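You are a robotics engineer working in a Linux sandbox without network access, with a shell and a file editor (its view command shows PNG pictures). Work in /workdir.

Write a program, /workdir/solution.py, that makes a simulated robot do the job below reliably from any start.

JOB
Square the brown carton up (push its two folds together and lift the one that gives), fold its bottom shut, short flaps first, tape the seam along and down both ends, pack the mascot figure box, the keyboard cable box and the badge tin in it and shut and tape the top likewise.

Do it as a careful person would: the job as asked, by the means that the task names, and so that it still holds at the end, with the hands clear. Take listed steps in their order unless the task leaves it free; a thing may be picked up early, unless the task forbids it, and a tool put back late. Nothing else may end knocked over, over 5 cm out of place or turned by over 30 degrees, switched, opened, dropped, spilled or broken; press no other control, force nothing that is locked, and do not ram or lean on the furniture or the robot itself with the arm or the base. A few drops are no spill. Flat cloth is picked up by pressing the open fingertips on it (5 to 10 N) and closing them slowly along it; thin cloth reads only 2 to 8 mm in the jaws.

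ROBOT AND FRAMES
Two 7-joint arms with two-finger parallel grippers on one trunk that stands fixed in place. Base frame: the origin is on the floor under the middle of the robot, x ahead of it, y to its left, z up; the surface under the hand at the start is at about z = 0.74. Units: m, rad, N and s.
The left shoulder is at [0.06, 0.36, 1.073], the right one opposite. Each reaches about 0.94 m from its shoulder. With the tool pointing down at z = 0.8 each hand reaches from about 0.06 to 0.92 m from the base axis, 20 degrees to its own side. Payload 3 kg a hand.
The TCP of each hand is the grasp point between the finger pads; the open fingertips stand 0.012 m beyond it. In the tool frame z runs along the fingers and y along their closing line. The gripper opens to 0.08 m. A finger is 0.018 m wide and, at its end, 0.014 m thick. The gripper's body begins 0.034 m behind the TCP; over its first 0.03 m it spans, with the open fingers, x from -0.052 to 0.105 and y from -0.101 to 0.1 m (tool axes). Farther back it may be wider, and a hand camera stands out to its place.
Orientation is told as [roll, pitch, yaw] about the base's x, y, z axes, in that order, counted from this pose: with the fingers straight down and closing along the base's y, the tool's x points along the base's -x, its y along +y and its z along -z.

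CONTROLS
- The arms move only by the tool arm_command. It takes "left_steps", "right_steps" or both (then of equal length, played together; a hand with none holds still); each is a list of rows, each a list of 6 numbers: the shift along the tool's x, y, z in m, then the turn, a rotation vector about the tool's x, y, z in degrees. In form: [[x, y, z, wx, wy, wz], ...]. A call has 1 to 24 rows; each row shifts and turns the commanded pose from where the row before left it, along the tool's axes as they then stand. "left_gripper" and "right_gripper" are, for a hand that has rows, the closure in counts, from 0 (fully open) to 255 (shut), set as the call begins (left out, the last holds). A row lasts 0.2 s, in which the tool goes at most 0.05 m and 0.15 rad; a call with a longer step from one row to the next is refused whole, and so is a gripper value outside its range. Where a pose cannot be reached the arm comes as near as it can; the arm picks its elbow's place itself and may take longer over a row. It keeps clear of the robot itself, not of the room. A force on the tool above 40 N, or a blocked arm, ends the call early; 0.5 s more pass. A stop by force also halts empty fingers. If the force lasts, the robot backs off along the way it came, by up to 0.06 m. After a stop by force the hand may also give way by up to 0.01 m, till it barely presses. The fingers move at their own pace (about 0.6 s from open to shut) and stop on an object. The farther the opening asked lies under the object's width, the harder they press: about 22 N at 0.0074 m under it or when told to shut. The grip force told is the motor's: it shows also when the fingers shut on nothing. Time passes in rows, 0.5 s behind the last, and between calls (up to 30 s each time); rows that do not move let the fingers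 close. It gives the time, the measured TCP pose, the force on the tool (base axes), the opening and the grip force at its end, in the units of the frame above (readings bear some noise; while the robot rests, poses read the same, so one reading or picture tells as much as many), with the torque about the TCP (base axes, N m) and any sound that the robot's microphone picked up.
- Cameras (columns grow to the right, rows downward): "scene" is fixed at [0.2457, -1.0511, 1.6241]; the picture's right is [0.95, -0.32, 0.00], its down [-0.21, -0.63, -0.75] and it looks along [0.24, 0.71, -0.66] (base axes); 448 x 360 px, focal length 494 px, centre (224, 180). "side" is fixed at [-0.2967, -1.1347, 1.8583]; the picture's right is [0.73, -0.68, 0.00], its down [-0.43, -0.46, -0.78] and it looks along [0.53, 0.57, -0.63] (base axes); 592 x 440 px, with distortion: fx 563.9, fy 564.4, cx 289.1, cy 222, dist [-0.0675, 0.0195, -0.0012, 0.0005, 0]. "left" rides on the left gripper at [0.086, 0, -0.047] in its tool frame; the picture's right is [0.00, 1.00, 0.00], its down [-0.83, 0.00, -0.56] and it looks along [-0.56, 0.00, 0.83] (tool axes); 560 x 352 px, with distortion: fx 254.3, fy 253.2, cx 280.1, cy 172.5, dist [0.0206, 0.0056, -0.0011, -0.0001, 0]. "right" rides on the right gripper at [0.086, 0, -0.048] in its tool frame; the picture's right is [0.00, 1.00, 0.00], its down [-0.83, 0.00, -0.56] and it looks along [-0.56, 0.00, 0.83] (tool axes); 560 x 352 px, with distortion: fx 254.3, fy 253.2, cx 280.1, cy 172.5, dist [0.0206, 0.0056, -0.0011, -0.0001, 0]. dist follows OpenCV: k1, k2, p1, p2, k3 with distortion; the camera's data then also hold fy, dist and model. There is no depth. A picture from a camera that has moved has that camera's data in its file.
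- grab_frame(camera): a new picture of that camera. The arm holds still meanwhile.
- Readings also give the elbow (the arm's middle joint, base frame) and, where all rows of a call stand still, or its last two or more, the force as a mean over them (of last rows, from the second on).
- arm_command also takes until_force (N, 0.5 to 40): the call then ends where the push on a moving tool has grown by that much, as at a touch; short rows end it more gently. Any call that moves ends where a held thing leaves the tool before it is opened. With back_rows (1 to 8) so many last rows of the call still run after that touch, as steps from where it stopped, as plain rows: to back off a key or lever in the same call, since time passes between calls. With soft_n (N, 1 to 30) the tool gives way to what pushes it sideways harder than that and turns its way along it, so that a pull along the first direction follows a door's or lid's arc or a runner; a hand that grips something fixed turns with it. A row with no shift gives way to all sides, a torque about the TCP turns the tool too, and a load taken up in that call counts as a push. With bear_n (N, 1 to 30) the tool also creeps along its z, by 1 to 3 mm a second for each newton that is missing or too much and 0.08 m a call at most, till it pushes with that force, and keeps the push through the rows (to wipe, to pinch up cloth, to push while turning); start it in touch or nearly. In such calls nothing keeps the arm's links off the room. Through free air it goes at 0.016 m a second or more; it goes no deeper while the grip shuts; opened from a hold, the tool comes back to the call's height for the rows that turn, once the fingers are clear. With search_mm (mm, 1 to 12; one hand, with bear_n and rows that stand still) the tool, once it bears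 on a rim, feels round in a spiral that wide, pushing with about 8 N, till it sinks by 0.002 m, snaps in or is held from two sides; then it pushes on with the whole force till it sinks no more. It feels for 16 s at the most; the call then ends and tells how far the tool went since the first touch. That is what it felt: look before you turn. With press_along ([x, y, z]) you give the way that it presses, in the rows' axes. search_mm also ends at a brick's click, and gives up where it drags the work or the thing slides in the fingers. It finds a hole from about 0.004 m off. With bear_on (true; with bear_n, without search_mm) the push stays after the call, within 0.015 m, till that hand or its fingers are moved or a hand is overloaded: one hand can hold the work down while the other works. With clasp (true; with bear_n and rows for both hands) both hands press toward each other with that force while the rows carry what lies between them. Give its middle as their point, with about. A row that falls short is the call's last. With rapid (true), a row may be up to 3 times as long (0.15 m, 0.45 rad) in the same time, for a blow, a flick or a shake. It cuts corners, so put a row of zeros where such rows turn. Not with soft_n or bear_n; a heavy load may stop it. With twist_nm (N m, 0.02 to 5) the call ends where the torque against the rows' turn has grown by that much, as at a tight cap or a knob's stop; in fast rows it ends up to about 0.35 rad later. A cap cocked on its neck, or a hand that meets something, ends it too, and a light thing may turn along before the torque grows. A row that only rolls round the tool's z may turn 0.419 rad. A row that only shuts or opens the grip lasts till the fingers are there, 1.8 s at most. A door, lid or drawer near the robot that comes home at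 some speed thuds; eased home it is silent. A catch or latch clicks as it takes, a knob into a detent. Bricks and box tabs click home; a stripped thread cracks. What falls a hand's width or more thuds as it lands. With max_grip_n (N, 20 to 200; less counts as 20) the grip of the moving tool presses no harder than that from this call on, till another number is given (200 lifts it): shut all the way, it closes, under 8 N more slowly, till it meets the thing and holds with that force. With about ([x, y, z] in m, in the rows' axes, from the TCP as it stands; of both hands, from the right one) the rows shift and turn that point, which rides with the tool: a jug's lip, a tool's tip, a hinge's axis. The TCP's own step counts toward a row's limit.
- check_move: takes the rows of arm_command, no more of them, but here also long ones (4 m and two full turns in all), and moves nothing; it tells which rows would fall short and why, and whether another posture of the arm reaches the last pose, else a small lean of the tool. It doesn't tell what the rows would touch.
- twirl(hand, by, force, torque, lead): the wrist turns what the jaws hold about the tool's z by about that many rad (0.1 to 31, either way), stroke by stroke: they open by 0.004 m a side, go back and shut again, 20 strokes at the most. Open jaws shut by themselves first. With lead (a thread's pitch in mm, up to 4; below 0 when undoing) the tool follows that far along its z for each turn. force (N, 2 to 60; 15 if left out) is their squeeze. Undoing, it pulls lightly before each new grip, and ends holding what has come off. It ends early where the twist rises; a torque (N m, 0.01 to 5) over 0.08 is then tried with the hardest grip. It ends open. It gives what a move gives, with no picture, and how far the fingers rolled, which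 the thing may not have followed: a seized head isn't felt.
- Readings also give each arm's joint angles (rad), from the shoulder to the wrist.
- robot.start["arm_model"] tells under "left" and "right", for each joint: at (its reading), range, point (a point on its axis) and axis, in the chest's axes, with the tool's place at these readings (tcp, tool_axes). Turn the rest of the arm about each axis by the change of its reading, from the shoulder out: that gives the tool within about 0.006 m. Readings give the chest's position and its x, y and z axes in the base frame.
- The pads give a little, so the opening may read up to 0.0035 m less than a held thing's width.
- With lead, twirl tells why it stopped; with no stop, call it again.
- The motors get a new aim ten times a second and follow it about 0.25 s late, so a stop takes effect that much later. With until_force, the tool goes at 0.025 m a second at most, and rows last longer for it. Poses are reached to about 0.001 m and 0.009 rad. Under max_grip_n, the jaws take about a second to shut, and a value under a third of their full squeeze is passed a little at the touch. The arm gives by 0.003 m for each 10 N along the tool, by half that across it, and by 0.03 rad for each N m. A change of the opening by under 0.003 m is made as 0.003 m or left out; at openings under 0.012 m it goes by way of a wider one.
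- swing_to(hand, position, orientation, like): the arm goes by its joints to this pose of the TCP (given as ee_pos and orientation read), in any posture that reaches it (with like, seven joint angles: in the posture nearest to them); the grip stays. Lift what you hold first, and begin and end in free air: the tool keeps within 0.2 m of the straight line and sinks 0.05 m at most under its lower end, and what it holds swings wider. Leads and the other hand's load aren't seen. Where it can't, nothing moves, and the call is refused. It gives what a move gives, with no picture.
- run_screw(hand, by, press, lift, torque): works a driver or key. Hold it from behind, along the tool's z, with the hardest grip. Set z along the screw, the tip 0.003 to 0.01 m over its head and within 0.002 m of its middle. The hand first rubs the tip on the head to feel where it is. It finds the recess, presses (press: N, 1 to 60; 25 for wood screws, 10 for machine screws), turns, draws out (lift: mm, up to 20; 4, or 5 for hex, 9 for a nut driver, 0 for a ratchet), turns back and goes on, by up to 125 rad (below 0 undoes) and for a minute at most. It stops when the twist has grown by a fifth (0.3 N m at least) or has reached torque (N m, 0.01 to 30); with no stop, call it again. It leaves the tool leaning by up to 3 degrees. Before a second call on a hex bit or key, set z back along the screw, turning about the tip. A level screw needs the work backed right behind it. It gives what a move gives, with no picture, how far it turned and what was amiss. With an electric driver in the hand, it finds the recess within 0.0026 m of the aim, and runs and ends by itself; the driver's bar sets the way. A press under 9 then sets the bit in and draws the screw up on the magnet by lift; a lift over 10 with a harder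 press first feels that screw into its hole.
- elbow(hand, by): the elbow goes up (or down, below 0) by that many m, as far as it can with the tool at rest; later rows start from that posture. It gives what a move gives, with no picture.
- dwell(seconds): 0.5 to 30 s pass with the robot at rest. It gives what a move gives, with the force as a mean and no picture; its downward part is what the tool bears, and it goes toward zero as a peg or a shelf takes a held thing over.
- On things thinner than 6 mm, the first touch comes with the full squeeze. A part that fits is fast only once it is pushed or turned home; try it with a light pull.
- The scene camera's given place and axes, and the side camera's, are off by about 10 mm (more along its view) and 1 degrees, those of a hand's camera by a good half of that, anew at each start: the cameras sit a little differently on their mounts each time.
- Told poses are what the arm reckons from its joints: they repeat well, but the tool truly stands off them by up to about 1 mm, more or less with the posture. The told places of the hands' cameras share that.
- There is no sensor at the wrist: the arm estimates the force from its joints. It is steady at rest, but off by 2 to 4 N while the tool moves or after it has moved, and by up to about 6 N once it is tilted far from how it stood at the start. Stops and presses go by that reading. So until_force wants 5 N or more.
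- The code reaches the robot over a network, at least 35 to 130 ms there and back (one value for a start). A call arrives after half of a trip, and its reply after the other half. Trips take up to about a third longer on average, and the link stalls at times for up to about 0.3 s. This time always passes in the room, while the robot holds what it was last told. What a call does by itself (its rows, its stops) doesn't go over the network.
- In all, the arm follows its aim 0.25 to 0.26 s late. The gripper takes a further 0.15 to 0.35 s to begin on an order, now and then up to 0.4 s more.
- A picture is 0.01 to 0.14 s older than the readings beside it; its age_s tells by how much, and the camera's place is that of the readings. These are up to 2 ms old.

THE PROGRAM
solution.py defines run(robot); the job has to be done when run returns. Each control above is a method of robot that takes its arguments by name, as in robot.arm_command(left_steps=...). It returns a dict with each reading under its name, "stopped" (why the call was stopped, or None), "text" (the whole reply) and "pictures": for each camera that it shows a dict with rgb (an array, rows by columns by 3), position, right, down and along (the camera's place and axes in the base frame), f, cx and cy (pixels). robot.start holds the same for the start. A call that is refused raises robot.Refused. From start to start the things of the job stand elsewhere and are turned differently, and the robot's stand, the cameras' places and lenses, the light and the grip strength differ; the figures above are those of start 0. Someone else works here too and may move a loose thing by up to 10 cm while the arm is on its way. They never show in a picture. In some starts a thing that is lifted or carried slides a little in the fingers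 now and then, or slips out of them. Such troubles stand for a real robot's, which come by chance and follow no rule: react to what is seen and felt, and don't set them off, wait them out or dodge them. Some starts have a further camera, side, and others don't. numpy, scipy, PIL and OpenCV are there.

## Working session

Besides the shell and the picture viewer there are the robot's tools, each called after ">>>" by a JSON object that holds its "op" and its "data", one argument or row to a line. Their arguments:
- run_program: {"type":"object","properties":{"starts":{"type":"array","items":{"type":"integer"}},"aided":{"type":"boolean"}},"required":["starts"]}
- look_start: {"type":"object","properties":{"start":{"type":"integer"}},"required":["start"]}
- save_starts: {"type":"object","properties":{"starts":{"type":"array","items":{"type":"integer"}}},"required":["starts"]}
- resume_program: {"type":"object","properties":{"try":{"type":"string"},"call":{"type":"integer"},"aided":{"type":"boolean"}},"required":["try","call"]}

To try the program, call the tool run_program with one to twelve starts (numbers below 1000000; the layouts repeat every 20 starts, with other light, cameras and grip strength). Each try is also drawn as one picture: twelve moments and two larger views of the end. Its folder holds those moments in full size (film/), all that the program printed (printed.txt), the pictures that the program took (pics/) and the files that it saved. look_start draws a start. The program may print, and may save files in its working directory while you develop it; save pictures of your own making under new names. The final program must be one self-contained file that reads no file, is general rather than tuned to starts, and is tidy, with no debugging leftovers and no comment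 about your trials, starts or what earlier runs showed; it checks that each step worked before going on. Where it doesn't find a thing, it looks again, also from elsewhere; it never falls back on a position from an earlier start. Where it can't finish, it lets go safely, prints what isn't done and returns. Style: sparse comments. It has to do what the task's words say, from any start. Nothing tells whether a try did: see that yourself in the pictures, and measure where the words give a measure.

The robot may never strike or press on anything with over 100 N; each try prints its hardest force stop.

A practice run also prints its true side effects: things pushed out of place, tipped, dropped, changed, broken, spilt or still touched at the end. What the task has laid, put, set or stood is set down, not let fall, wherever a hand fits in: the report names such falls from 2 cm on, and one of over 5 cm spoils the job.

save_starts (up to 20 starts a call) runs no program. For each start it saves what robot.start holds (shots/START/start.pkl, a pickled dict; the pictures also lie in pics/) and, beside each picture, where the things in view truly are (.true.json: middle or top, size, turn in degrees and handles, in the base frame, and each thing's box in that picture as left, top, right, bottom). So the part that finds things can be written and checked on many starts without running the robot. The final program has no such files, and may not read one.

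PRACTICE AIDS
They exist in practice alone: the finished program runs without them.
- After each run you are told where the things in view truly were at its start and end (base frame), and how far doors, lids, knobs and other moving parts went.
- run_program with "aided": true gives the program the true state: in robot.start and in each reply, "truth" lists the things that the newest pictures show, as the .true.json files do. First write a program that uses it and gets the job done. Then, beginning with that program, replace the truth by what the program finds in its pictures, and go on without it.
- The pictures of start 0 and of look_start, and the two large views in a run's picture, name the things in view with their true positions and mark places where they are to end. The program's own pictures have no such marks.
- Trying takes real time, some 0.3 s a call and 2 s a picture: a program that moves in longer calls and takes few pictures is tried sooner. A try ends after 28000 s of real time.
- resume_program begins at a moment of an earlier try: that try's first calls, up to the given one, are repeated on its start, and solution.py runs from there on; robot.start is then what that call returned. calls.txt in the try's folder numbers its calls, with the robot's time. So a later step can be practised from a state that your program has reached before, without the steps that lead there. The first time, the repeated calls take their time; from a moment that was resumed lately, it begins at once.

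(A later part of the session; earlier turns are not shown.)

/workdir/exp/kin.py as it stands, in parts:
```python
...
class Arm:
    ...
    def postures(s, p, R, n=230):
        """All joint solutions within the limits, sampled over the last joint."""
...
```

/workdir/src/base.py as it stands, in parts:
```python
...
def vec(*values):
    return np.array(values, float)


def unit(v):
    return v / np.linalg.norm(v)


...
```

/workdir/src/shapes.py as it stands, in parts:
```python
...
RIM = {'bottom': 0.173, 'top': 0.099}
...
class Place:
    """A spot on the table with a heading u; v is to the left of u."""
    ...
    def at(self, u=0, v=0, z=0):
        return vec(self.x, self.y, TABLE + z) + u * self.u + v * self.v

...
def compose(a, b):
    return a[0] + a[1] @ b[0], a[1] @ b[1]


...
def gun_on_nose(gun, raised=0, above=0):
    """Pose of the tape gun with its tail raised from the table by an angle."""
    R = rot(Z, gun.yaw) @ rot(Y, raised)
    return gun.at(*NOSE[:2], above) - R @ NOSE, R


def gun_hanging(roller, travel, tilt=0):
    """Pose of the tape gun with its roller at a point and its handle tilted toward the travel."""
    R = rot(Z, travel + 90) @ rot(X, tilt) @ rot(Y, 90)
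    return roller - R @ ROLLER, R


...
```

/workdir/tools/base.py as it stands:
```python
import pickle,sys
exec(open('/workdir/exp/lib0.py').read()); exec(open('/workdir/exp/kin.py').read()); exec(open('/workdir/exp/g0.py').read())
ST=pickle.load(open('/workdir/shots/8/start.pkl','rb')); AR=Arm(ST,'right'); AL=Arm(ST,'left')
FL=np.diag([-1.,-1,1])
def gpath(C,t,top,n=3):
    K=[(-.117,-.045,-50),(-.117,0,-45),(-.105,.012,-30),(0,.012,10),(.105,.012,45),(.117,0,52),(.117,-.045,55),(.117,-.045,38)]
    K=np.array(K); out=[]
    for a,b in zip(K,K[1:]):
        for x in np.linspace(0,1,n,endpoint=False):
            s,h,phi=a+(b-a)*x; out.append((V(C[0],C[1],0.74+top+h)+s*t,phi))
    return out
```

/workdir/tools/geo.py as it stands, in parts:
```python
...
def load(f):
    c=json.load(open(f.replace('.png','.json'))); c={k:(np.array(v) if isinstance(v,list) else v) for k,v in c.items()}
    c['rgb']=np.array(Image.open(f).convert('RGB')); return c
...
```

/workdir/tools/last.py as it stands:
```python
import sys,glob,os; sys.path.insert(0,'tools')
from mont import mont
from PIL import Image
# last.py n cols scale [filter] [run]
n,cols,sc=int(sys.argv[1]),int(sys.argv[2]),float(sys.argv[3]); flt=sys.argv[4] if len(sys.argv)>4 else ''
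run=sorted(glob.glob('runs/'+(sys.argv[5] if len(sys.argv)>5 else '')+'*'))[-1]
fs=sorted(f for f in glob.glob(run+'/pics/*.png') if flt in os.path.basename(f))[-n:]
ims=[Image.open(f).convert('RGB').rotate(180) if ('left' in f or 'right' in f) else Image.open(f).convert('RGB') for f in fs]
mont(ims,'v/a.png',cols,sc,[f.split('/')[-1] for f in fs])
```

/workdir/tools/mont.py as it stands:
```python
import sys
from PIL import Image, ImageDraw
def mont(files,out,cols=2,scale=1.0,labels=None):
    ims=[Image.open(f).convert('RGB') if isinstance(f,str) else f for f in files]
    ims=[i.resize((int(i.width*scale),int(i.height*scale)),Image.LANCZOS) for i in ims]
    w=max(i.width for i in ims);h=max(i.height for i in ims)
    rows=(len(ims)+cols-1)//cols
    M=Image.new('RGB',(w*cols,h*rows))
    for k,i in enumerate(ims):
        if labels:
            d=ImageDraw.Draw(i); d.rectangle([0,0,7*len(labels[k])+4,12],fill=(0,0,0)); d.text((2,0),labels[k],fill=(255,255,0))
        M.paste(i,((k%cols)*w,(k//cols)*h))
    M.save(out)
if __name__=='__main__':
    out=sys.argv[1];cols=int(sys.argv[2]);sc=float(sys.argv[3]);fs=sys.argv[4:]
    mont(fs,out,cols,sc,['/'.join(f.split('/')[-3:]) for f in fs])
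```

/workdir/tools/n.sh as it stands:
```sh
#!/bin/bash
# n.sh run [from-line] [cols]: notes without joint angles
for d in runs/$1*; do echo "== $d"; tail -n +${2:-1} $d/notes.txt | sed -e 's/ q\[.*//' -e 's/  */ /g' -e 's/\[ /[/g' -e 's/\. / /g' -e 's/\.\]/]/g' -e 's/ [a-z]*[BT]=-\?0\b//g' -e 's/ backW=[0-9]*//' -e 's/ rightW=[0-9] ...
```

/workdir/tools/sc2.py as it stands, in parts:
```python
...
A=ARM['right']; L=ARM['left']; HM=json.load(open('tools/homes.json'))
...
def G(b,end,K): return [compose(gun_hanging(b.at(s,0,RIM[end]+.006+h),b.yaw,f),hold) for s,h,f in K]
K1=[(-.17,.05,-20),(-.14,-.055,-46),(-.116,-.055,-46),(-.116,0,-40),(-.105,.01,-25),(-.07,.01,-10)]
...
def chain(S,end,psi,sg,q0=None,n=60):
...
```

```bash
cd /workdir && tools/n.sh 068 1 140; python3 tools/last.py 1 1 1.5 scene 068
```

```text
== runs/068_start8
68 creased [-1.1 -1 4.2] [2.4 -1.3 4 ] | t=122 F[-5 4 6][5 -1 10] C[0.432, -0.169, 0.866] -88.0 90 backB=90 backT=1 frontB=90 frontT=1 leftB
72 turned [-1.2 0.5 -1 ] [0.6 -3.2 0.4] | t=132 F[-3 1 1][4 -2 1] C[0.432, -0.169, 0.866] -88.0 90 backB=43 backT=1 frontB=43 frontT=1 leftB
76 box (0.515,-0.164,125) | t=136 F[-2 1 -1][1 3 -0] C[0.452, -0.208, 0.866] -55.0 90 backB=43 backT=1 frontB=43 frontT=1 leftB=86 leftW=90 
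83 gun 0.022 | t=150 F[-1 1 -1][2 0 2] C[0.452, -0.208, 0.866] -55.0 90 backB=43 backT=1 frontB=43 frontT=1 leftB=86 leftW=90 rightB=86
87 stood [-1.2 0.2 21.3] 21.800 | t=160 F[-1 2 -1][-0 2 -4] C[0.452, -0.208, 0.866] -55.0 90 backB=43 backT=1 frontB=43 frontT=1 leftB=86 le
89 hung [-1 0.4 20.9] 21.800 | t=166 F[-3 0 -1][2 0 -5] C[0.452, -0.208, 0.866] -55.0 90 backB=43 backT=1 frontB=43 frontT=1 leftB=86 leftW=
93 held [1.3 -1.1 7.2] | t=173 F[-4 0 13][3 -0 -4] C[0.453, -0.207, 0.866] -55.0 90 backB=90 backT=2 frontB=90 frontT=1 leftB=90 leftW=90 ri
95 [-0.16 0.03 -20 ] True [3.7 0.8] [-164.2 -16.9 208.1] 21.800 38.000 | t=174 F[-5 0 13][2 1 -4] C[0.453, -0.207, 0.866] -55.0 90 backB=90 
98 [-0.135 -0.055 -48 ] True [3.6 1 ] [-138.3 -17.8 120.1] 22.100 22.800 | t=178 F[-3 -1 13][2 0 -3] C[0.453, -0.207, 0.866] -55.0 90 backB=
100 [-0.111 -0.04 -48 ] True [4 3.4] [-120.8 -2.3 128.7] 22.800 25.900 | t=180 F[-3 -1 12][3 -1 -5] C[0.453, -0.207, 0.866] -55.0 90 backB=9
102 [-0.16 0.03 -20 ] True [4.3 1 ] [-159 -3.5 209.9] 22.100 23.400 | t=184 F[-3 -1 12][2 1 -6] C[0.453, -0.207, 0.866] -55.0 90 backB=90 ba
105 [-0.135 -0.055 -48 ] True [3.9 1 ] [-134.9 -3.4 123.9] 22.100 23.200 | t=188 F[-3 -2 12][1 1 -2] C[0.453, -0.207, 0.866] -55.0 90 backB=
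107 [-0.111 -0.04 -48 ] True [4.6 3.9] [-122.1 -2.7 126.7] 22.800 23.100 | t=190 F[-3 -1 13][4 -2 -7] C[0.453, -0.207, 0.866] -55.0 90 backB
109 [-0.16 0.03 -20 ] True [4.7 1.3] [-160.3 -2.9 209.9] 22.100 20.200 | t=194 F[-3 -1 13][3 -1 -5] C[0.453, -0.207, 0.866] -55.0 90 backB=9
112 [-0.135 -0.055 -48 ] True [4.8 1.3] [-136.9 -4.9 123.4] 22.100 30.000 | t=198 F[-3 0 13][3 1 -2] C[0.453, -0.207, 0.866] -55.0 90 backB=
114 [-0.111 -0.04 -48 ] True [4.9 3.1] [-121.8 0.8 128.8] 22.400 32.300 rip | t=200 F[-2 -1 12][4 -2 -4] C[0.453, -0.207, 0.866] -55.0 90 ba
116 [-0.16 0.03 -20 ] True [5.1 1.3] [-158.3 -1.6 209.7] 22.100 30.200 rip | t=204 F[-2 -2 11][1 -0 -4] C[0.453, -0.207, 0.866] -55.0 90 bac
```

View /workdir/v/a.png

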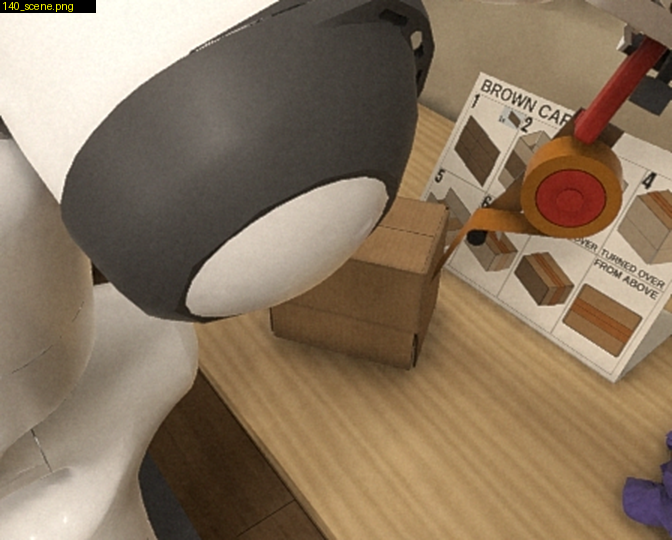

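```bash
cd /workdir; python3 - <<'E'
import pickle,glob
for s in range(20):
    st=pickle.load(open(f'shots/{s}/start.pkl','rb'))
    if s==0: print([k for k in st]); print(st.get('text','')[:1500])
E
grep -l -i "grasp_force" -r runs/05[4-9]* runs/06* | head; ls runs/056*
```

```text
['stopped', 'text', 't', 'left_ee_pos', 'left_orientation', 'left_force', 'left_wrist_torque', 'left_width', 'left_grasp_force', 'left_joint angles', 'left_elbow', 'right_ee_pos', 'right_orientation', 'right_force', 'right_wrist_torque', 'right_width', 'right_grasp_force', 'right_joint angles', 'right_elbow', 'chest position', 'chest axes', 'pictures', 'arm_model']
t: 0.0
left_ee_pos: [0.4966, 0.1599, 0.9776]
left_orientation: [0.0, 0.0, -0.002]
left_force: [0.0, 0.0, 0.0]
left_wrist_torque: [0.0, 0.0, 0.0]
left_width: 0.08
left_grasp_force: 0.0
left_joint angles: [0.347, -0.07, 0.082, 2.416, 0.009, 0.796, 0.422]
left_elbow: [0.1139, 0.3328, 1.3941]
right_ee_pos: [0.6148, -0.299, 1.0175]
right_orientation: [0.0, 0.0, 0.002]
right_force: [0.0, 0.0, 0.0]
right_wrist_torque: [0.0, 0.0, 0.0]
right_width: 0.08
right_grasp_force: 0.1
right_joint angles: [0.089, 0.087, 0.021, 2.103, -0.002, 0.951, 0.108]
right_elbow: [0.169, -0.3481, 1.3811]
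chest position: [-0.0, 0.0001, 1.0728]
chest axes: [[1.0, 0.0004, 0.0], [-0.0004, 1.0, 0.0], [0.0, 0.0, 1.0]]
runs/059_start0/solution.py
runs/059_start1/solution.py
runs/068_start8/solution.py
runs/056_start1:
calls.txt
film
film.png
looks.jsonl
notes.txt
pics
printed.txt
solution.py
state_foldB.pkl
state_square.pkl
state_survey.pkl
state_tapeB.pkl
truth.jsonl

runs/056_start15:
calls.txt
film
film.png
looks.jsonl
notes.txt
pics
printed.txt
solution.py
state_foldB.pkl
state_square.pkl
state_survey.pkl
state_tapeB.pkl
truth.jsonl
```

```bash
cd /workdir && cat > tools/sc3.py <<'E'
src=open('tools/sc2.py').read().split("if __name__")[0]; exec(src)
def best(pose,fam):
    q=A.postures(*pose,n=300); q=q[fam(q)]
    if not len(q): return -1,None
    m=np.minimum(q-A.lo,A.hi-q); m[:,3]*=3; m=m.min(1); return m.max(),q[m.argmax()]
fams={'flipout':lambda q:(q[:,4]<-1.2)&(q[:,1]>0)&(q[:,2]>0)&(np.abs(q[:,0])<2.4),'plain':lambda q:(np.abs(q[:,4])<1.6)&(np.abs(q[:,0])<2)&(np.abs(q[:,2])<2),'flippos':lambda q:(q[:,4]>1.2)&(np.abs(q[:,0])<2.4)&(q[:,2]>0)}
KK=[(-.116,-.055,-46),(-.116,0,-40),(-.07,.01,-10),(.04,.01,15),(.1,.01,40),(.116,-.078,52),(.15,-.07,36)]
for name,fam in fams.items():
  for x,y in ((.52,-.16),(.56,-.12)):
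    for psi in (80,95,110,125):
        r=[[best(p,fam) for p in G(Place(x,y,psi),end,KK)] for end in RIM]
        print(name,x,y,psi,*[vec(*[a for a,_ in k]) for k in r],r[1][0][1],r[1][5][1])
E
time python3 tools/sc3.py
```

```text
flipout 0.52 -0.16 80 [0.24 0.35 0.44 0.53 0.77 0.77 0.64] [0.07 0.24 0.36 0.45 0.67 0.69 0.56] [-2.3   1.65  1.04  2.7  -2.79  0.31  1.64] [ 0.25  1.02  0.99  1.71 -1.89  1.91  1.39]
flipout 0.52 -0.16 95 [0.44 0.58 0.63 0.64 0.8  0.78 0.67] [0.27 0.43 0.53 0.56 0.71 0.69 0.59] [-1.88  1.46  1.13  2.36 -2.58 -0.01  1.66] [ 0.07  1.02  1.17  2.04 -2.07  1.91  1.39]
flipout 0.52 -0.16 110 [0.13 0.26 0.79 0.77 0.85 0.77 0.71] [0.18 0.33 0.64 0.65 0.74 0.67 0.6 ] [-1.45  1.29  1.07  1.93 -2.64 -0.39  1.89] [-0.07  0.92  1.25  2.34 -2.17  1.8   1.41]
flipout 0.52 -0.16 125 [-1.   -1.    0.73  0.79  0.8   0.73  0.71] [-1.   -1.    0.66  0.58  0.71  0.59  0.56] None [-0.21  0.7   1.32  2.61 -2.26  1.56  1.48]
flipout 0.56 -0.12 80 [0.16 0.26 0.4  0.56 0.82 0.86 0.69] [-1.    0.17  0.34  0.48  0.72  0.78  0.61] None [ 0.95  0.85  0.04  1.44 -1.32  1.41  1.29]
flipout 0.56 -0.12 95 [0.34 0.48 0.59 0.65 0.84 0.82 0.71] [0.2  0.36 0.5  0.57 0.75 0.74 0.63] [-1.74  1.53  1.18  2.3  -2.66  0.09  1.77] [ 0.23  0.99  1.02  1.82 -2.03  1.78  1.33]
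flipout 0.56 -0.12 110 [0.26 0.43 0.81 0.77 0.86 0.8  0.73] [0.24 0.47 0.62 0.65 0.75 0.71 0.63] [-1.31  1.31  1.06  1.87 -2.53 -0.34  1.83] [ 0.07  0.88  1.12  2.15 -2.15  1.67  1.37]
flipout 0.56 -0.12 125 [-1.   -1.    0.73  0.85  0.86  0.73  0.71] [-1.   -1.    0.68  0.58  0.7   0.61  0.57] None [-0.05  0.65  1.15  2.43 -2.24  1.44  1.46]
plain 0.52 -0.16 80 [-1.   -1.    0.26  0.9   1.03  0.95  0.92] [-1.   -1.   -1.    0.75  0.94  0.84  0.81] None [ 1.6   0.87 -0.76  1.74 -0.83  1.02  1.23]
plain 0.52 -0.16 95 [0.25 0.29 0.2  0.72 1.03 0.92 0.92] [ 0.19  0.15 -1.    0.46  0.92  0.8   0.79] [ 1.29 -1.36 -1.9   2.77  0.   -0.39 -0.78] [ 2.    0.91 -1.07  2.06 -0.84  0.66  1.27]
plain 0.52 -0.16 110 [1.18 1.18 0.3  0.34 0.89 0.82 0.75] [0.95 0.91 0.07 0.11 0.71 0.67 0.62] [-1.47  0.77  1.2   2.34  1.46  0.43 -1.81] [-0.81 -1.06  1.83  2.34 -0.94  0.28  1.39]
plain 0.52 -0.16 125 [1.37 1.48 0.92 0.21 0.37 0.42 0.3 ] [ 1.2   1.37  0.35 -1.    0.21  0.34  0.18] [-0.66  0.53  0.4   2.08  1.43  0.96 -1.62] [-0.54 -1.38  1.86  2.69 -0.01 -0.24  0.7 ]
plain 0.56 -0.12 80 [-1.   -1.    0.3   0.93  1.03  0.94  0.92] [-1.   -1.    0.05  0.8   0.94  0.84  0.81] None [ 1.24  0.88 -0.35  1.46 -1.06  1.23  1.23]
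plain 0.56 -0.12 95 [0.12 0.17 0.18 0.73 1.05 0.94 0.92] [ 0.06  0.03 -1.    0.65  0.93  0.82  0.8 ] [ 1.51 -1.37 -1.9   2.69 -0.01 -0.51 -0.7 ] [ 1.76  0.89 -0.88  1.84 -0.93  0.77  1.25]
plain 0.56 -0.12 110 [0.93 1.12 0.27 0.35 0.91 0.85 0.79] [0.75 0.68 0.06 0.16 0.75 0.71 0.67] [ 1.77 -0.98 -1.88  2.24  1.46  0.22 -1.85] [-1.   -1.01  1.93  2.15 -0.99  0.36  1.37]
plain 0.56 -0.12 125 [1.29 1.45 0.85 0.21 0.37 0.45 0.31] [ 1.14  1.29  0.32 -1.    0.23  0.35  0.21] [-0.52  0.59  0.37  1.97  1.49  0.91 -1.58] [-0.71 -1.37  1.91  2.52  0.24 -0.22  0.43]
flippos 0.52 -0.16 80 [ 0.37  0.5   0.8   0.12 -1.   -1.   -1.  ] [ 0.43  0.4   0.6   0.26 -1.   -1.   -1.  ] [-2.09  0.25  1.67  2.85  2.44  0.8  -2.25] None
flippos 0.52 -0.16 95 [ 0.87  0.94  0.87  0.68 -1.   -1.   -1.  ] [ 0.84  0.8   0.56  0.66 -1.   -1.   -1.  ] [-1.69  0.59  1.3   2.56  2.03  0.51 -2.19] None
flippos 0.52 -0.16 110 [1.22 1.13 1.   0.79 0.22 0.03 0.25] [1.18 1.18 0.71 0.66 0.31 0.05 0.26] [-1.08  0.44  0.77  2.34  1.68  0.78 -1.81] [-1.02 -1.34  2.03  1.79  2.79 -0.52 -2.14]
flippos 0.52 -0.16 125 [1.37 1.48 1.19 0.87 0.62 0.42 0.58] [1.2  1.37 1.03 0.57 0.57 0.32 0.44] [-0.66  0.53  0.4   2.08  1.43  0.96 -1.62] [-0.63 -1.4   2.01  2.23  2.53 -0.16 -1.75]
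flippos 0.56 -0.12 80 [ 0.32  0.49  0.8   0.1  -1.   -1.   -1.  ] [ 0.23  0.25  0.62  0.21 -1.   -1.   -1.  ] [-1.59  0.14  1.37  2.78  2.63  0.83 -2.21] None
flippos 0.56 -0.12 95 [ 0.75  0.81  0.83  0.61 -1.   -1.   -1.  ] [ 0.67  0.65  0.55  0.65 -1.   -1.   -1.  ] [-1.33  0.44  1.08  2.49  2.19  0.62 -2.15] None
flippos 0.56 -0.12 110 [ 1.2   1.16  0.94  0.8   0.19 -1.    0.17] [ 1.13  1.11  0.66  0.71  0.25 -1.    0.17] [-1.02  0.54  0.84  2.24  1.73  0.64 -1.83] None
flippos 0.56 -0.12 125 [1.29 1.45 1.16 0.86 0.62 0.45 0.58] [1.14 1.29 0.99 0.58 0.58 0.33 0.46] [-0.52  0.59  0.37  1.97  1.49  0.91 -1.58] [-0.79 -1.4   2.04  2.11  2.23 -0.19 -1.5 ]
real	0m2.174s
user	0m1.855s
sys	0m0.199s
```

```bash
cd /workdir && cat > tools/sc4.py <<'E'
src=open('tools/sc2.py').read().split("if __name__")[0]; exec(src)
def carry(g,b,end,sg):
    a=compose(gun_on_nose(g,0,0),hold); a1=(vec(a[0][0],a[0][1],1.0),a[1]); e=compose(gun_hanging(b.at(S0,0,.27),b.yaw,0),hold)
    rv=Rotation.from_matrix(e[1]@a[1].T).as_rotvec(); 
    if np.sign(rv@a[1][:,2])!=sg: rv=rv-2*np.pi*unit(rv)
    return [a]+[(a1[0]+(e[0]-a1[0])*k**PW,Rotation.from_rotvec(rv*k).as_matrix()@a[1]) for k in np.linspace(0,1,12)]+G(b,end,K1[:1])
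if __name__=='__main__':
  for S0,PW in ((-.05,.7),):
   for S in (0,10,12):
    for psi in (100,):
      for sg in (1,-1):
        q,out,gaps,body=chain(S,'top',psi,sg); m=np.min([o[1] for o in out[:4]],0)
        print(S,psi,sg,len(q),(m>.05).sum())
        for i in range(len(q)):
            if m[i]>0.05: print('    ',q[i],*[f'{o[1][i]:.2f}q{o[2][i]}' for o in out],gaps[:,i]*1e3//1,body[i]*1e3//1,out[1][0][i,8])
E
time python3 tools/sc4.py | awk 'NR<70'
```

```text
0 100 1 89 0
0 100 -1 89 0
10 100 1 57 5
     [-1.9   1.73  1.13  2.56 -2.36  1.   -2.48] 0.10q2 0.11q2 0.30q7 0.26q7 0.35q2 [81. 15.] 45.0 [-1.86  1.55  1.18  2.58 -2.62  0.24  1.63]
     [-1.83  1.59  1.14  2.55 -2.33  0.9  -2.39] 0.23q2 0.11q2 0.30q7 0.26q7 0.35q2 [81. 15.] 45.0 [-1.86  1.55  1.18  2.58 -2.62  0.24  1.63]
     [-1.77  1.46  1.13  2.53 -2.31  0.81 -2.29] 0.29q2 0.11q2 0.30q7 0.26q7 0.35q2 [81. 15.] 45.0 [-1.86  1.55  1.18  2.58 -2.62  0.24  1.63]
     [-1.7   1.34  1.11  2.51 -2.31  0.71 -2.19] 0.36q3 0.13q2 0.30q7 0.26q7 0.35q2 [81. 15.] 45.0 [-1.85  1.54  1.19  2.57 -2.63  0.23  1.65]
     [-1.64  1.22  1.09  2.49 -2.31  0.62 -2.1 ] 0.22q3 0.13q2 0.30q7 0.26q7 0.35q2 [81. 15.] 45.0 [-1.85  1.54  1.19  2.57 -2.64  0.23  1.65]
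10 100 -1 57 0
12 100 1 73 0
12 100 -1 73 0
real	0m8.565s
user	0m8.525s
sys	0m0.087s
```

```bash
cd /workdir; ls; wc -l src/*.py exp/m2.py tools/*.py; cat mkm.sh; cat src/base.py
```

```text
__pycache__
exp
mk.sh
mkm.sh
pics
runs
shots
solution.py
src
start0
tools
v
  185 src/base.py
   44 src/dev.py
  248 src/shapes.py
  442 src/steps.py
   46 src/stub.py
   11 src/sv.py
   34 exp/m2.py
   46 tools/ba0.py
   11 tools/base.py
   54 tools/clear.py
    6 tools/crop.py
   12 tools/e1.py
   17 tools/e2.py
   18 tools/e3.py
   57 tools/emu.py
    4 tools/env.py
   25 tools/geo.py
   10 tools/homes.py
   15 tools/ik1.py
   12 tools/ik2.py
    9 tools/last.py
   18 tools/lay.py
   30 tools/map.py
   91 tools/mock.py
   16 tools/mont.py
   24 tools/plan0.py
   11 tools/r11.py
   28 tools/reach.py
    6 tools/reach10.py
   29 tools/reach2.py
   11 tools/reach3.py
   13 tools/reach4.py
   13 tools/reach5.py
   10 tools/reach6.py
   15 tools/reach7.py
   20 tools/reach8.py
   18 tools/reach9.py
   20 tools/sc1.py
   31 tools/sc2.py
   12 tools/sc3.py
   15 tools/sc4.py
 1737 total
#!/bin/bash
cd /workdir && ./mk.sh src/base.py src/shapes.py src/dev.py src/stub.py src/steps.py exp/m2.py && { [ -z "$1" ] || tools/res.sh "$@"; }
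"""Squares a flat carton up, shuts and tapes its bottom, packs three things, shuts and tapes its top."""
import cv2
import numpy as np
from scipy.optimize import least_squares
from scipy.spatial.transform import Rotation

X, Y, Z = np.eye(3)
HANDS = ('left', 'right')
SIDE = {'left': 1, 'right': -1}
DOWN = np.diag([-1.0, 1.0, -1.0])
TIP = 0.012
OPEN, SHUT = 0, 255
EASY_POSTURE = (0, 0, 0, 2.2, 0, 1, 0)


class Trouble(Exception):
    pass


# ---------------------------------------------------------------- geometry

def vec(*values):
    return np.array(values, float)


def unit(v):
    return v / np.linalg.norm(v)


def cos(deg):
    return np.cos(np.radians(deg))


def sin(deg):
    return np.sin(np.radians(deg))


def rot(axis, deg):
    return Rotation.from_rotvec(unit(axis) * np.radians(deg)).as_matrix()


def heading(deg):
    return vec(cos(deg), sin(deg), 0)


def bearing(v):
    return np.degrees(np.arctan2(v[1], v[0]))


def wrap(deg, period=360):
    return (deg + period / 2) % period - period / 2


def frame(z, x=None, y=None):
    z = unit(z)
    x = unit(np.cross(y, z) if x is None else x - z * (x @ z))
    return np.column_stack([x, np.cross(z, x), z])


def down(yaw=0):
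    return rot(Z, yaw) @ DOWN


def lean(toward, deg, camera=1):
    """Tool pointing down, its wrist leaning `toward`; the camera on that side (1) or opposite (-1)."""
    return frame(-cos(deg) * Z - sin(deg) * toward, x=camera * (cos(deg) * toward - sin(deg) * Z))


def touching(point, normal, R):
    """Pose in which the fingertips' foremost edge lies on a surface."""
    return point - R @ vec(-0.009 * np.clip(8 * normal @ R[:, 0], -1, 1), 0, TIP), R


def shifted(pose, by):
    return pose[0] + by, pose[1]


def between(a, b, n):
    turn = Rotation.from_matrix(a[1].T @ b[1]).as_rotvec()
    return [(a[0] + (b[0] - a[0]) * k, a[1] @ Rotation.from_rotvec(turn * k).as_matrix())
            for k in np.arange(1, n + 1) / n]


def ramp(keys, steps):
    """Rows of numbers through the keys, no column changing by more than its step."""
    keys = np.array(keys, float)
    out = [keys[0]]
    for a, b in zip(keys, keys[1:]):
        n = max(1, int(np.ceil(np.max(np.abs(b - a) / steps))))
        out += [a + (b - a) * k / n for k in range(1, n + 1)]
    return out


def counts(opening):
    return int(round(255 * (1 - opening / 0.08)))


# ---------------------------------------------------------------- the arms

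class Arms:
    def __init__(self, robot):
        self.robot = robot
        self.now = robot.start
        self.heard = ''
        self.aim = {h: self.pose(h) for h in HANDS}

    def pose(self, hand):
        R = Rotation.from_euler('xyz', self.now[hand + '_orientation']).as_matrix() @ DOWN
        return vec(*self.now[hand + '_ee_pos']), R

    def force(self, hand):
        return vec(*self.now[hand + '_force'])

    def width(self, hand):
        return self.now[hand + '_width']

    def call(self, name, **args):
        reply = getattr(self.robot, name)(**args)
        if 'left_ee_pos' in reply:
            self.now = reply
        self.heard += str(reply.get('heard', ''))
        return reply

    def rows(self, start, poses):
        out = []
        for (p0, R0), (p1, R1) in zip([start] + poses, poses):
            turn = Rotation.from_matrix(R0.T @ R1).as_rotvec(degrees=True)
            out.append([float(v) for v in np.r_[R0.T @ (p1 - p0), turn]])
        return out

    def move(self, step=0.045, grip=None, must=True, left=None, right=None, **options):
        """Takes the hands together through their poses; tells whether they got to the end."""
        goals = {h: g if isinstance(g, list) else [g] for h, g in zip(HANDS, (left, right)) if g is not None}
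        paths = {h: [self.aim[h]] for h in goals}
        for k in range(max(map(len, goals.values()))):
            legs = {h: (paths[h][-1], g[min(k, len(g) - 1)]) for h, g in goals.items()}
            n = max(max(np.linalg.norm(b[0] - a[0]) / step, Rotation.from_matrix(a[1].T @ b[1]).magnitude() / 0.14)
                    for a, b in legs.values())
            for h, (a, b) in legs.items():
                paths[h] += between(a, b, max(1, int(np.ceil(n - 1e-6))))
        for i in range(1, len(next(iter(paths.values()))), 24):
            args = {h + '_steps': self.rows(p[i - 1], p[i:i + 24]) for h, p in paths.items()}
            args.update({h + '_gripper': g for h, g in (grip or {}).items()})
            reply = self.call('arm_command', **args, **options)
            why = reply['stopped'] or next((k for k in reply if 'out of reach' in k), None)
            for h, p in paths.items():
                self.aim[h] = self.pose(h) if why else p[i:i + 24][-1]
            if why and must:
                raise Trouble(why)
            if why:
                return False
        return True

    def play(self, moments, step=0.045, **options):
        return self.move(step, **{h: [m[h] for m in moments] for h in moments[0]}, **options)

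    def lag(self, hand, point=vec(0, 0, 0)):
        """How far what the hand touches keeps a point of it from its aim."""
        (p, R), (aim, aim_R) = self.pose(hand), self.aim[hand]
        return p - aim + (R - aim_R) @ point

    def rise(self, height, *hands):
        low = {h: (vec(*self.aim[h][0][:2], height), self.aim[h][1]) for h in hands or HANDS if self.aim[h][0][2] < height}
        if low:
            self.move(**low)

    def grip(self, **args):
        closure = {h: args.pop(h) for h in HANDS if h in args}
        self.move(grip=closure, **{h: [self.aim[h]] * 2 for h in closure}, **args)

    def shift(self, step=0.045, **by):
        return self.move(step, **{h: shifted(self.aim[h], d) for h, d in by.items()})

    def swing(self, hand, pose, like=EASY_POSTURE):
        angles = Rotation.from_matrix(pose[1] @ DOWN).as_euler('xyz')
        reply = self.call('swing_to', hand=hand, position=[float(v) for v in pose[0]],
                          orientation=[float(v) for v in angles], like=[float(v) for v in like])
        self.aim[hand] = self.pose(hand) if reply['stopped'] else pose
        if reply['stopped']:
            raise Trouble(reply['stopped'])

    def untwist(self):
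        for h in HANDS:
            if (np.abs(self.now[h + '_joint angles'][:5:2]) > (0.8, 1.2, 1.5)).any():
                self.swing(h, self.aim[h])
```

```bash
cd /workdir; cat src/shapes.py
```

```text
# ---------------------------------------------------------------- the things, and the hands' poses on them

TABLE = 0.74
HALF_LONG, HALF_WIDE, WALL, FLAP, BOARD = 0.105, 0.075, 0.101, 0.076, 0.0036
END, FACE = HALF_LONG + BOARD, HALF_WIDE + BOARD
HINGE = HALF_WIDE + BOARD / 2
RIM = {'bottom': 0.173, 'top': 0.099}
ITEMS = {'mascot figure box': (0.110, 0.052, 0.042), 'keyboard cable box': (0.100, 0.050, 0.032),
         'badge tin': (0.054, 0.054, 0.030)}
TRAY = (0.150, 0.300, 0.006)
# in the frame of the lying tape gun: x toward its nose, z up from the table
ROLL, ROLLER, NOSE, HANDLE = vec(0.035, 0.011, 0.03), vec(0.1415, -0.049, 0.029), vec(0.152, 0, 0), vec(-0.126, -0.016, 0.027)
GUN_LEAN, TAPING_YAW = 51, 125


class Place:
    """A spot on the table with a heading u; v is to the left of u."""

    def __init__(self, x, y, yaw):
        self.x, self.y, self.yaw = x, y, yaw
        self.u, self.v = heading(yaw), heading(yaw + 90)
        self.spot = np.array([[x, y, yaw]], float)

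    def at(self, u=0, v=0, z=0):
        return vec(self.x, self.y, TABLE + z) + u * self.u + v * self.v

    def moved(self, u=0, v=0, turn=0):
        return Place(*self.at(u, v)[:2], self.yaw + turn)

    def toward(self, other, k):
        return Place(self.x + k * (other.x - self.x), self.y + k * (other.y - self.y),
                     self.yaw + k * wrap(other.yaw - self.yaw))

    def gap(self, other):
        return np.hypot(self.x - other.x, self.y - other.y) + 0.002 * abs(wrap(self.yaw - other.yaw))


ORIGIN = Place(0, 0, 0)


CAMERA_AT = vec(0.086, 0, -0.0475)
CAMERA_AXES = np.column_stack([Y, unit(vec(-0.8264, 0, -0.563)), unit(vec(-0.563, 0, 0.8264))])


def viewing(eye, target, yaw):
    """Hand pose that puts its camera at eye, looking at target, the hand turned by yaw."""
    along = unit(target - eye)
    right = heading(yaw + 90)
    right = unit(right - along * (right @ along))
    R = np.column_stack([right, np.cross(along, right), along]) @ CAMERA_AXES.T
    return eye - R @ CAMERA_AT, R


def on_flat(spot, height):
    """Both hands upright, either side of a spot whose heading runs from the left hand to the right."""
    return {h: touching(spot.at(-0.1 * s, 0, 2 * BOARD + height), Z, lean(-s * spot.u, 0)) for h, s in SIDE.items()}


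def squeeze(flat, angle, rock, left_lean, right_lean, press):
    """Hands on the two folds of the carton, opened by angle and rocked onto its lower crease."""
    crease, u = flat.at(0.03, 0, 0.0033), flat.u
    press -= 0.0033 * min(1, angle / 60)
    left, right = lean(-u, left_lean), lean(u, right_lean)
    return {'left': (crease + 2 * HALF_LONG * (sin(rock) * Z - cos(rock) * u) + press * u
                     + left @ vec(0.009, 0, -0.011), left),
            'right': (crease + 2 * HALF_WIDE * (sin(angle - rock) * Z + cos(angle - rock) * u) - press * u
                      + right @ vec(0.009, 0, -0.0085), right)}


SQUEEZE = ((2, 0, 0, -12, 0.009), (12, 0, 0, -11, 0.009), (40, 0, 0, 0, 0.002), (60, 12, 5, 0, 0.001),
           (90, 32, 12, 0, 0), (128, 54, 27, 10, 0), (133, 52, 38, 25, 0), (135, 45.6, 50, 45, 0.003))


def upend(place, height, turn, spread=0):
    """Hands on the fully squeezed carton, its middle over the place and turned toward standing."""
    angle, rock, left_lean, right_lean, press = SQUEEZE[-1]
    middle = sum(p for p, _ in squeeze(place, *SQUEEZE[-1]).values()) / 2
    ease = 250 * spread
    K = rot(-place.u, turn)
    hands = squeeze(place, angle, rock, left_lean - ease, right_lean - ease, press - spread)
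    return {h: (place.at(z=height) + K @ (p - middle), K @ R) for h, (p, R) in hands.items()}


def over_near_flap(box, rim, above=0):
    return box.at(0, HINGE, rim + FLAP - 0.014 + above), lean(box.u, 0)


def on_short_flaps(box, rim, inward, height):
    """One open finger of each hand on a short flap."""
    hands = {}
    for h, s in SIDE.items():
        R = rot(box.v, 10 * s) @ frame(-Z, y=box.u)
        hands[h] = box.at(s * (0.107 - inward), 0, rim + height) - R @ vec(0, -s * 0.04, TIP), R
    return hands


def across_short_flaps(box, rim, height):
    return touching(box.at(0, 0.03, rim + height), Z, lean(box.v, 0))


def pinching_long_flap(box, rim, hand, angle, back=0):
    """The left hand takes the far flap, the right hand the near one, each from its own end."""
    s = SIDE[hand]
    K = rot(box.u, -s * angle)
    return box.at(0, -s * HINGE, rim + 0.004) + K @ (0.062 * Z + s * (0.093 + back) * box.u), K @ lean(s * box.u, 72, -1)


def on_long_flaps(box, rim, angle, above=0):
    """Shut fingers of the left hand on the outer face of the far flap, of the right hand on the near one."""
    out = HINGE + 0.012 - 0.052 * sin(angle)
    return {h: touching(box.at(0.04 * s, -s * out, rim + 0.006 + 0.052 * cos(angle) + above), Z, lean(s * box.u, 20))
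            for h, s in SIDE.items()}


def on_lid(box, rim, aside, height):
    """Left fingertips across the seam (aside = 0), or beside it on the far flap (aside = 1)."""
    point = box.at(0.05, -0.062 * aside ** 2, rim + 0.006 + height)
    return touching(point, Z, lean(heading(box.yaw - 80 * aside), 12 + 18 * aside ** 0.4))


def compose(a, b):
    return a[0] + a[1] @ b[0], a[1] @ b[1]


def on_handle(angle):
    """Pose of the hand in the frame of the tape gun, which can swivel between the pads."""
    return HANDLE, lean(-X, angle, -1)


def at_ends(box, rim, gap, height=0):
    return {h: touching(box.at(s * (END + gap), 0, rim - 0.028 + height), s * box.u, lean(s * box.u, 25)) for h, s in SIDE.items()}


def gun_on_nose(gun, raised=0, above=0):
    """Pose of the tape gun with its tail raised from the table by an angle."""
    R = rot(Z, gun.yaw) @ rot(Y, raised)
    return gun.at(*NOSE[:2], above) - R @ NOSE, R


def gun_hanging(roller, travel, tilt=0):
    """Pose of the tape gun with its roller at a point and its handle tilted toward the travel."""
    R = rot(Z, travel + 90) @ rot(X, tilt) @ rot(Y, 90)
    return roller - R @ ROLLER, R


def clasp(place, height, roll, left_gap, right_gap):
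    """Fingertips on both end walls: the left pair turns the carton, the right tip is its pivot."""
    point, u = place.at(z=height), place.u
    pivot = lean(rot(Z, 8) @ -u, 77, -1)
    corner = vec(0.009, 0.008 * np.sign(pivot[:, 1] @ u), TIP)
    return {'left': touching(point + (END + left_gap) * u, u, rot(u, roll) @ lean(u, 77, -1)),
            'right': (point - (END + right_gap) * u - pivot @ corner, pivot)}


def on_item(item, slant, depth, yaw, above=0):
    place, size, base = item
    return place.at(z=base + size[2] - depth + above) + (size[0] / 2 - 0.013) * heading(yaw) * (slant > 0), lean(heading(yaw), slant)


def in_box(box, tilt, along, height):
    """The near flap passes between the hand and its camera."""
    return box.at(along, HINGE - 0.038, height), rot(-box.v, tilt) @ rot(box.u, 18) @ frame(-Z, y=box.u)


# ---------------------------------------------------------------- room on the table

def lattice(low, high, step=0.02):
    axes = [np.linspace(a, b, 1 + int(np.ceil((b - a) / step))) for a, b in zip(low, high)]
    return np.stack(np.meshgrid(*axes), -1).reshape(-1, len(axes))


HAND_POINTS = np.vstack([lattice(*corners) for corners in (
    ((-0.009, -0.04, -0.034), (0.009, 0.04, TIP)), ((-0.022, -0.1, -0.034), (0.022, 0.1, -0.034)),
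    ((-0.03, -0.1, -0.1), (0.03, 0.1, -0.046)),
    ((-0.052, -0.017, -0.08), (-0.04, 0.017, -0.042)), ((0.072, -0.02, -0.075), (0.108, 0.02, -0.042)),
    ((-0.04, -0.04, -0.3), (0.04, 0.04, -0.11)))])


def hand_points(*poses):
    poses = [q for pose in poses for q in (pose.values() if isinstance(pose, dict) else [pose])]
    return np.vstack([p + HAND_POINTS @ R.T for p, R in poses])


def outline(half_u, half_v):
    points = lattice((-half_u, -half_v, TABLE + 0.003), (half_u, half_v, TABLE + 0.003))
    return points[(np.abs(points[:, :2]) > vec(half_u, half_v) - 0.001).any(1)]


def underside(*clouds):
    points = np.vstack(clouds)
    points = points[np.argsort(points[:, 2])]
    return points[np.unique(np.round(points[:, :2] / 0.012), axis=0, return_index=True)[1]]


def solid(place, size, base=0, radius=0, tilt=0):
    R = np.column_stack([place.u, place.v, Z]) @ rot(X, tilt)
    return place.at(z=base) + R[:, 2] * size[2] / 2, R, vec(*size) / 2 - vec(radius, radius, 0), radius


def gun_solids(gun):
    return [solid(gun.moved(-0.088, -0.016), (0.13, 0.02, 0.044)), solid(gun.moved(*ROLL[:2]), (0.108, 0.108, 0.055), radius=0.054),
            solid(gun.moved(0.11, -0.035), (0.09, 0.055, 0.056))]


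def leaflet_solid(foot):
    return solid(foot.moved(0, 0.002), (0.42, 0.004, 0.285), tilt=-20)


def item_solid(name, place, size, base):
    return solid(place, size, base, size[0] / 2 if 'tin' in name else 0)


def distance(points, solids):
    least = np.full(points.shape[:-1], 1.0, np.float32)
    for centre, R, half, radius in solids:
        q = np.abs((points - centre.astype(np.float32)) @ R.astype(np.float32)) - half.astype(np.float32)
        side = np.hypot(np.maximum(q[..., 0], 0), np.maximum(q[..., 1], 0)) + np.minimum(q[..., :2].max(-1), 0) - radius
        least = np.minimum(least, np.hypot(np.maximum(side, 0), np.maximum(q[..., 2], 0))
                           + np.minimum(np.maximum(side, q[..., 2]), 0))
    return least


def spread(points, spots):
    """Points given about the origin, as they lie at each spot (x, y, yaw)."""
    c, s = cos(spots[:, 2:]), sin(spots[:, 2:])
    x, y, z = points.T
    return np.stack(np.broadcast_arrays(spots[:, :1] + c * x - s * y, spots[:, 1:2] + s * x + c * y, z), -1)


def room(shape, spots, solids):
    parts = np.array_split(spots, 1 + len(spots) // 200)
    return np.concatenate([distance(spread(shape, part).astype(np.float32), solids).min(1) for part in parts])


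def leeway(moments, spots=ORIGIN.spot):
    """How far the wrists stay from being too near to, or too far from, their shoulders."""
    spans = []
    for h, (p, R) in [hand for moment in moments for hand in moment.items()]:
        tcp, wrist = spread(np.array([p, p - 0.207 * R[:, 2]]), spots).transpose(1, 0, 2)
        axis, arm = (tcp - wrist) / 0.207, wrist - vec(0.06, 0.36 * SIDE[h], 1.073)
        spans.append(np.hypot((arm * axis).sum(1), np.linalg.norm(np.cross(arm, axis), axis=1) - 0.088))
    return np.minimum(np.min(spans, 0) - 0.24, 0.7 - np.max(spans, 0))


def in_reach(moments, spots):
    return spots[leeway(moments, spots) > 0]
```

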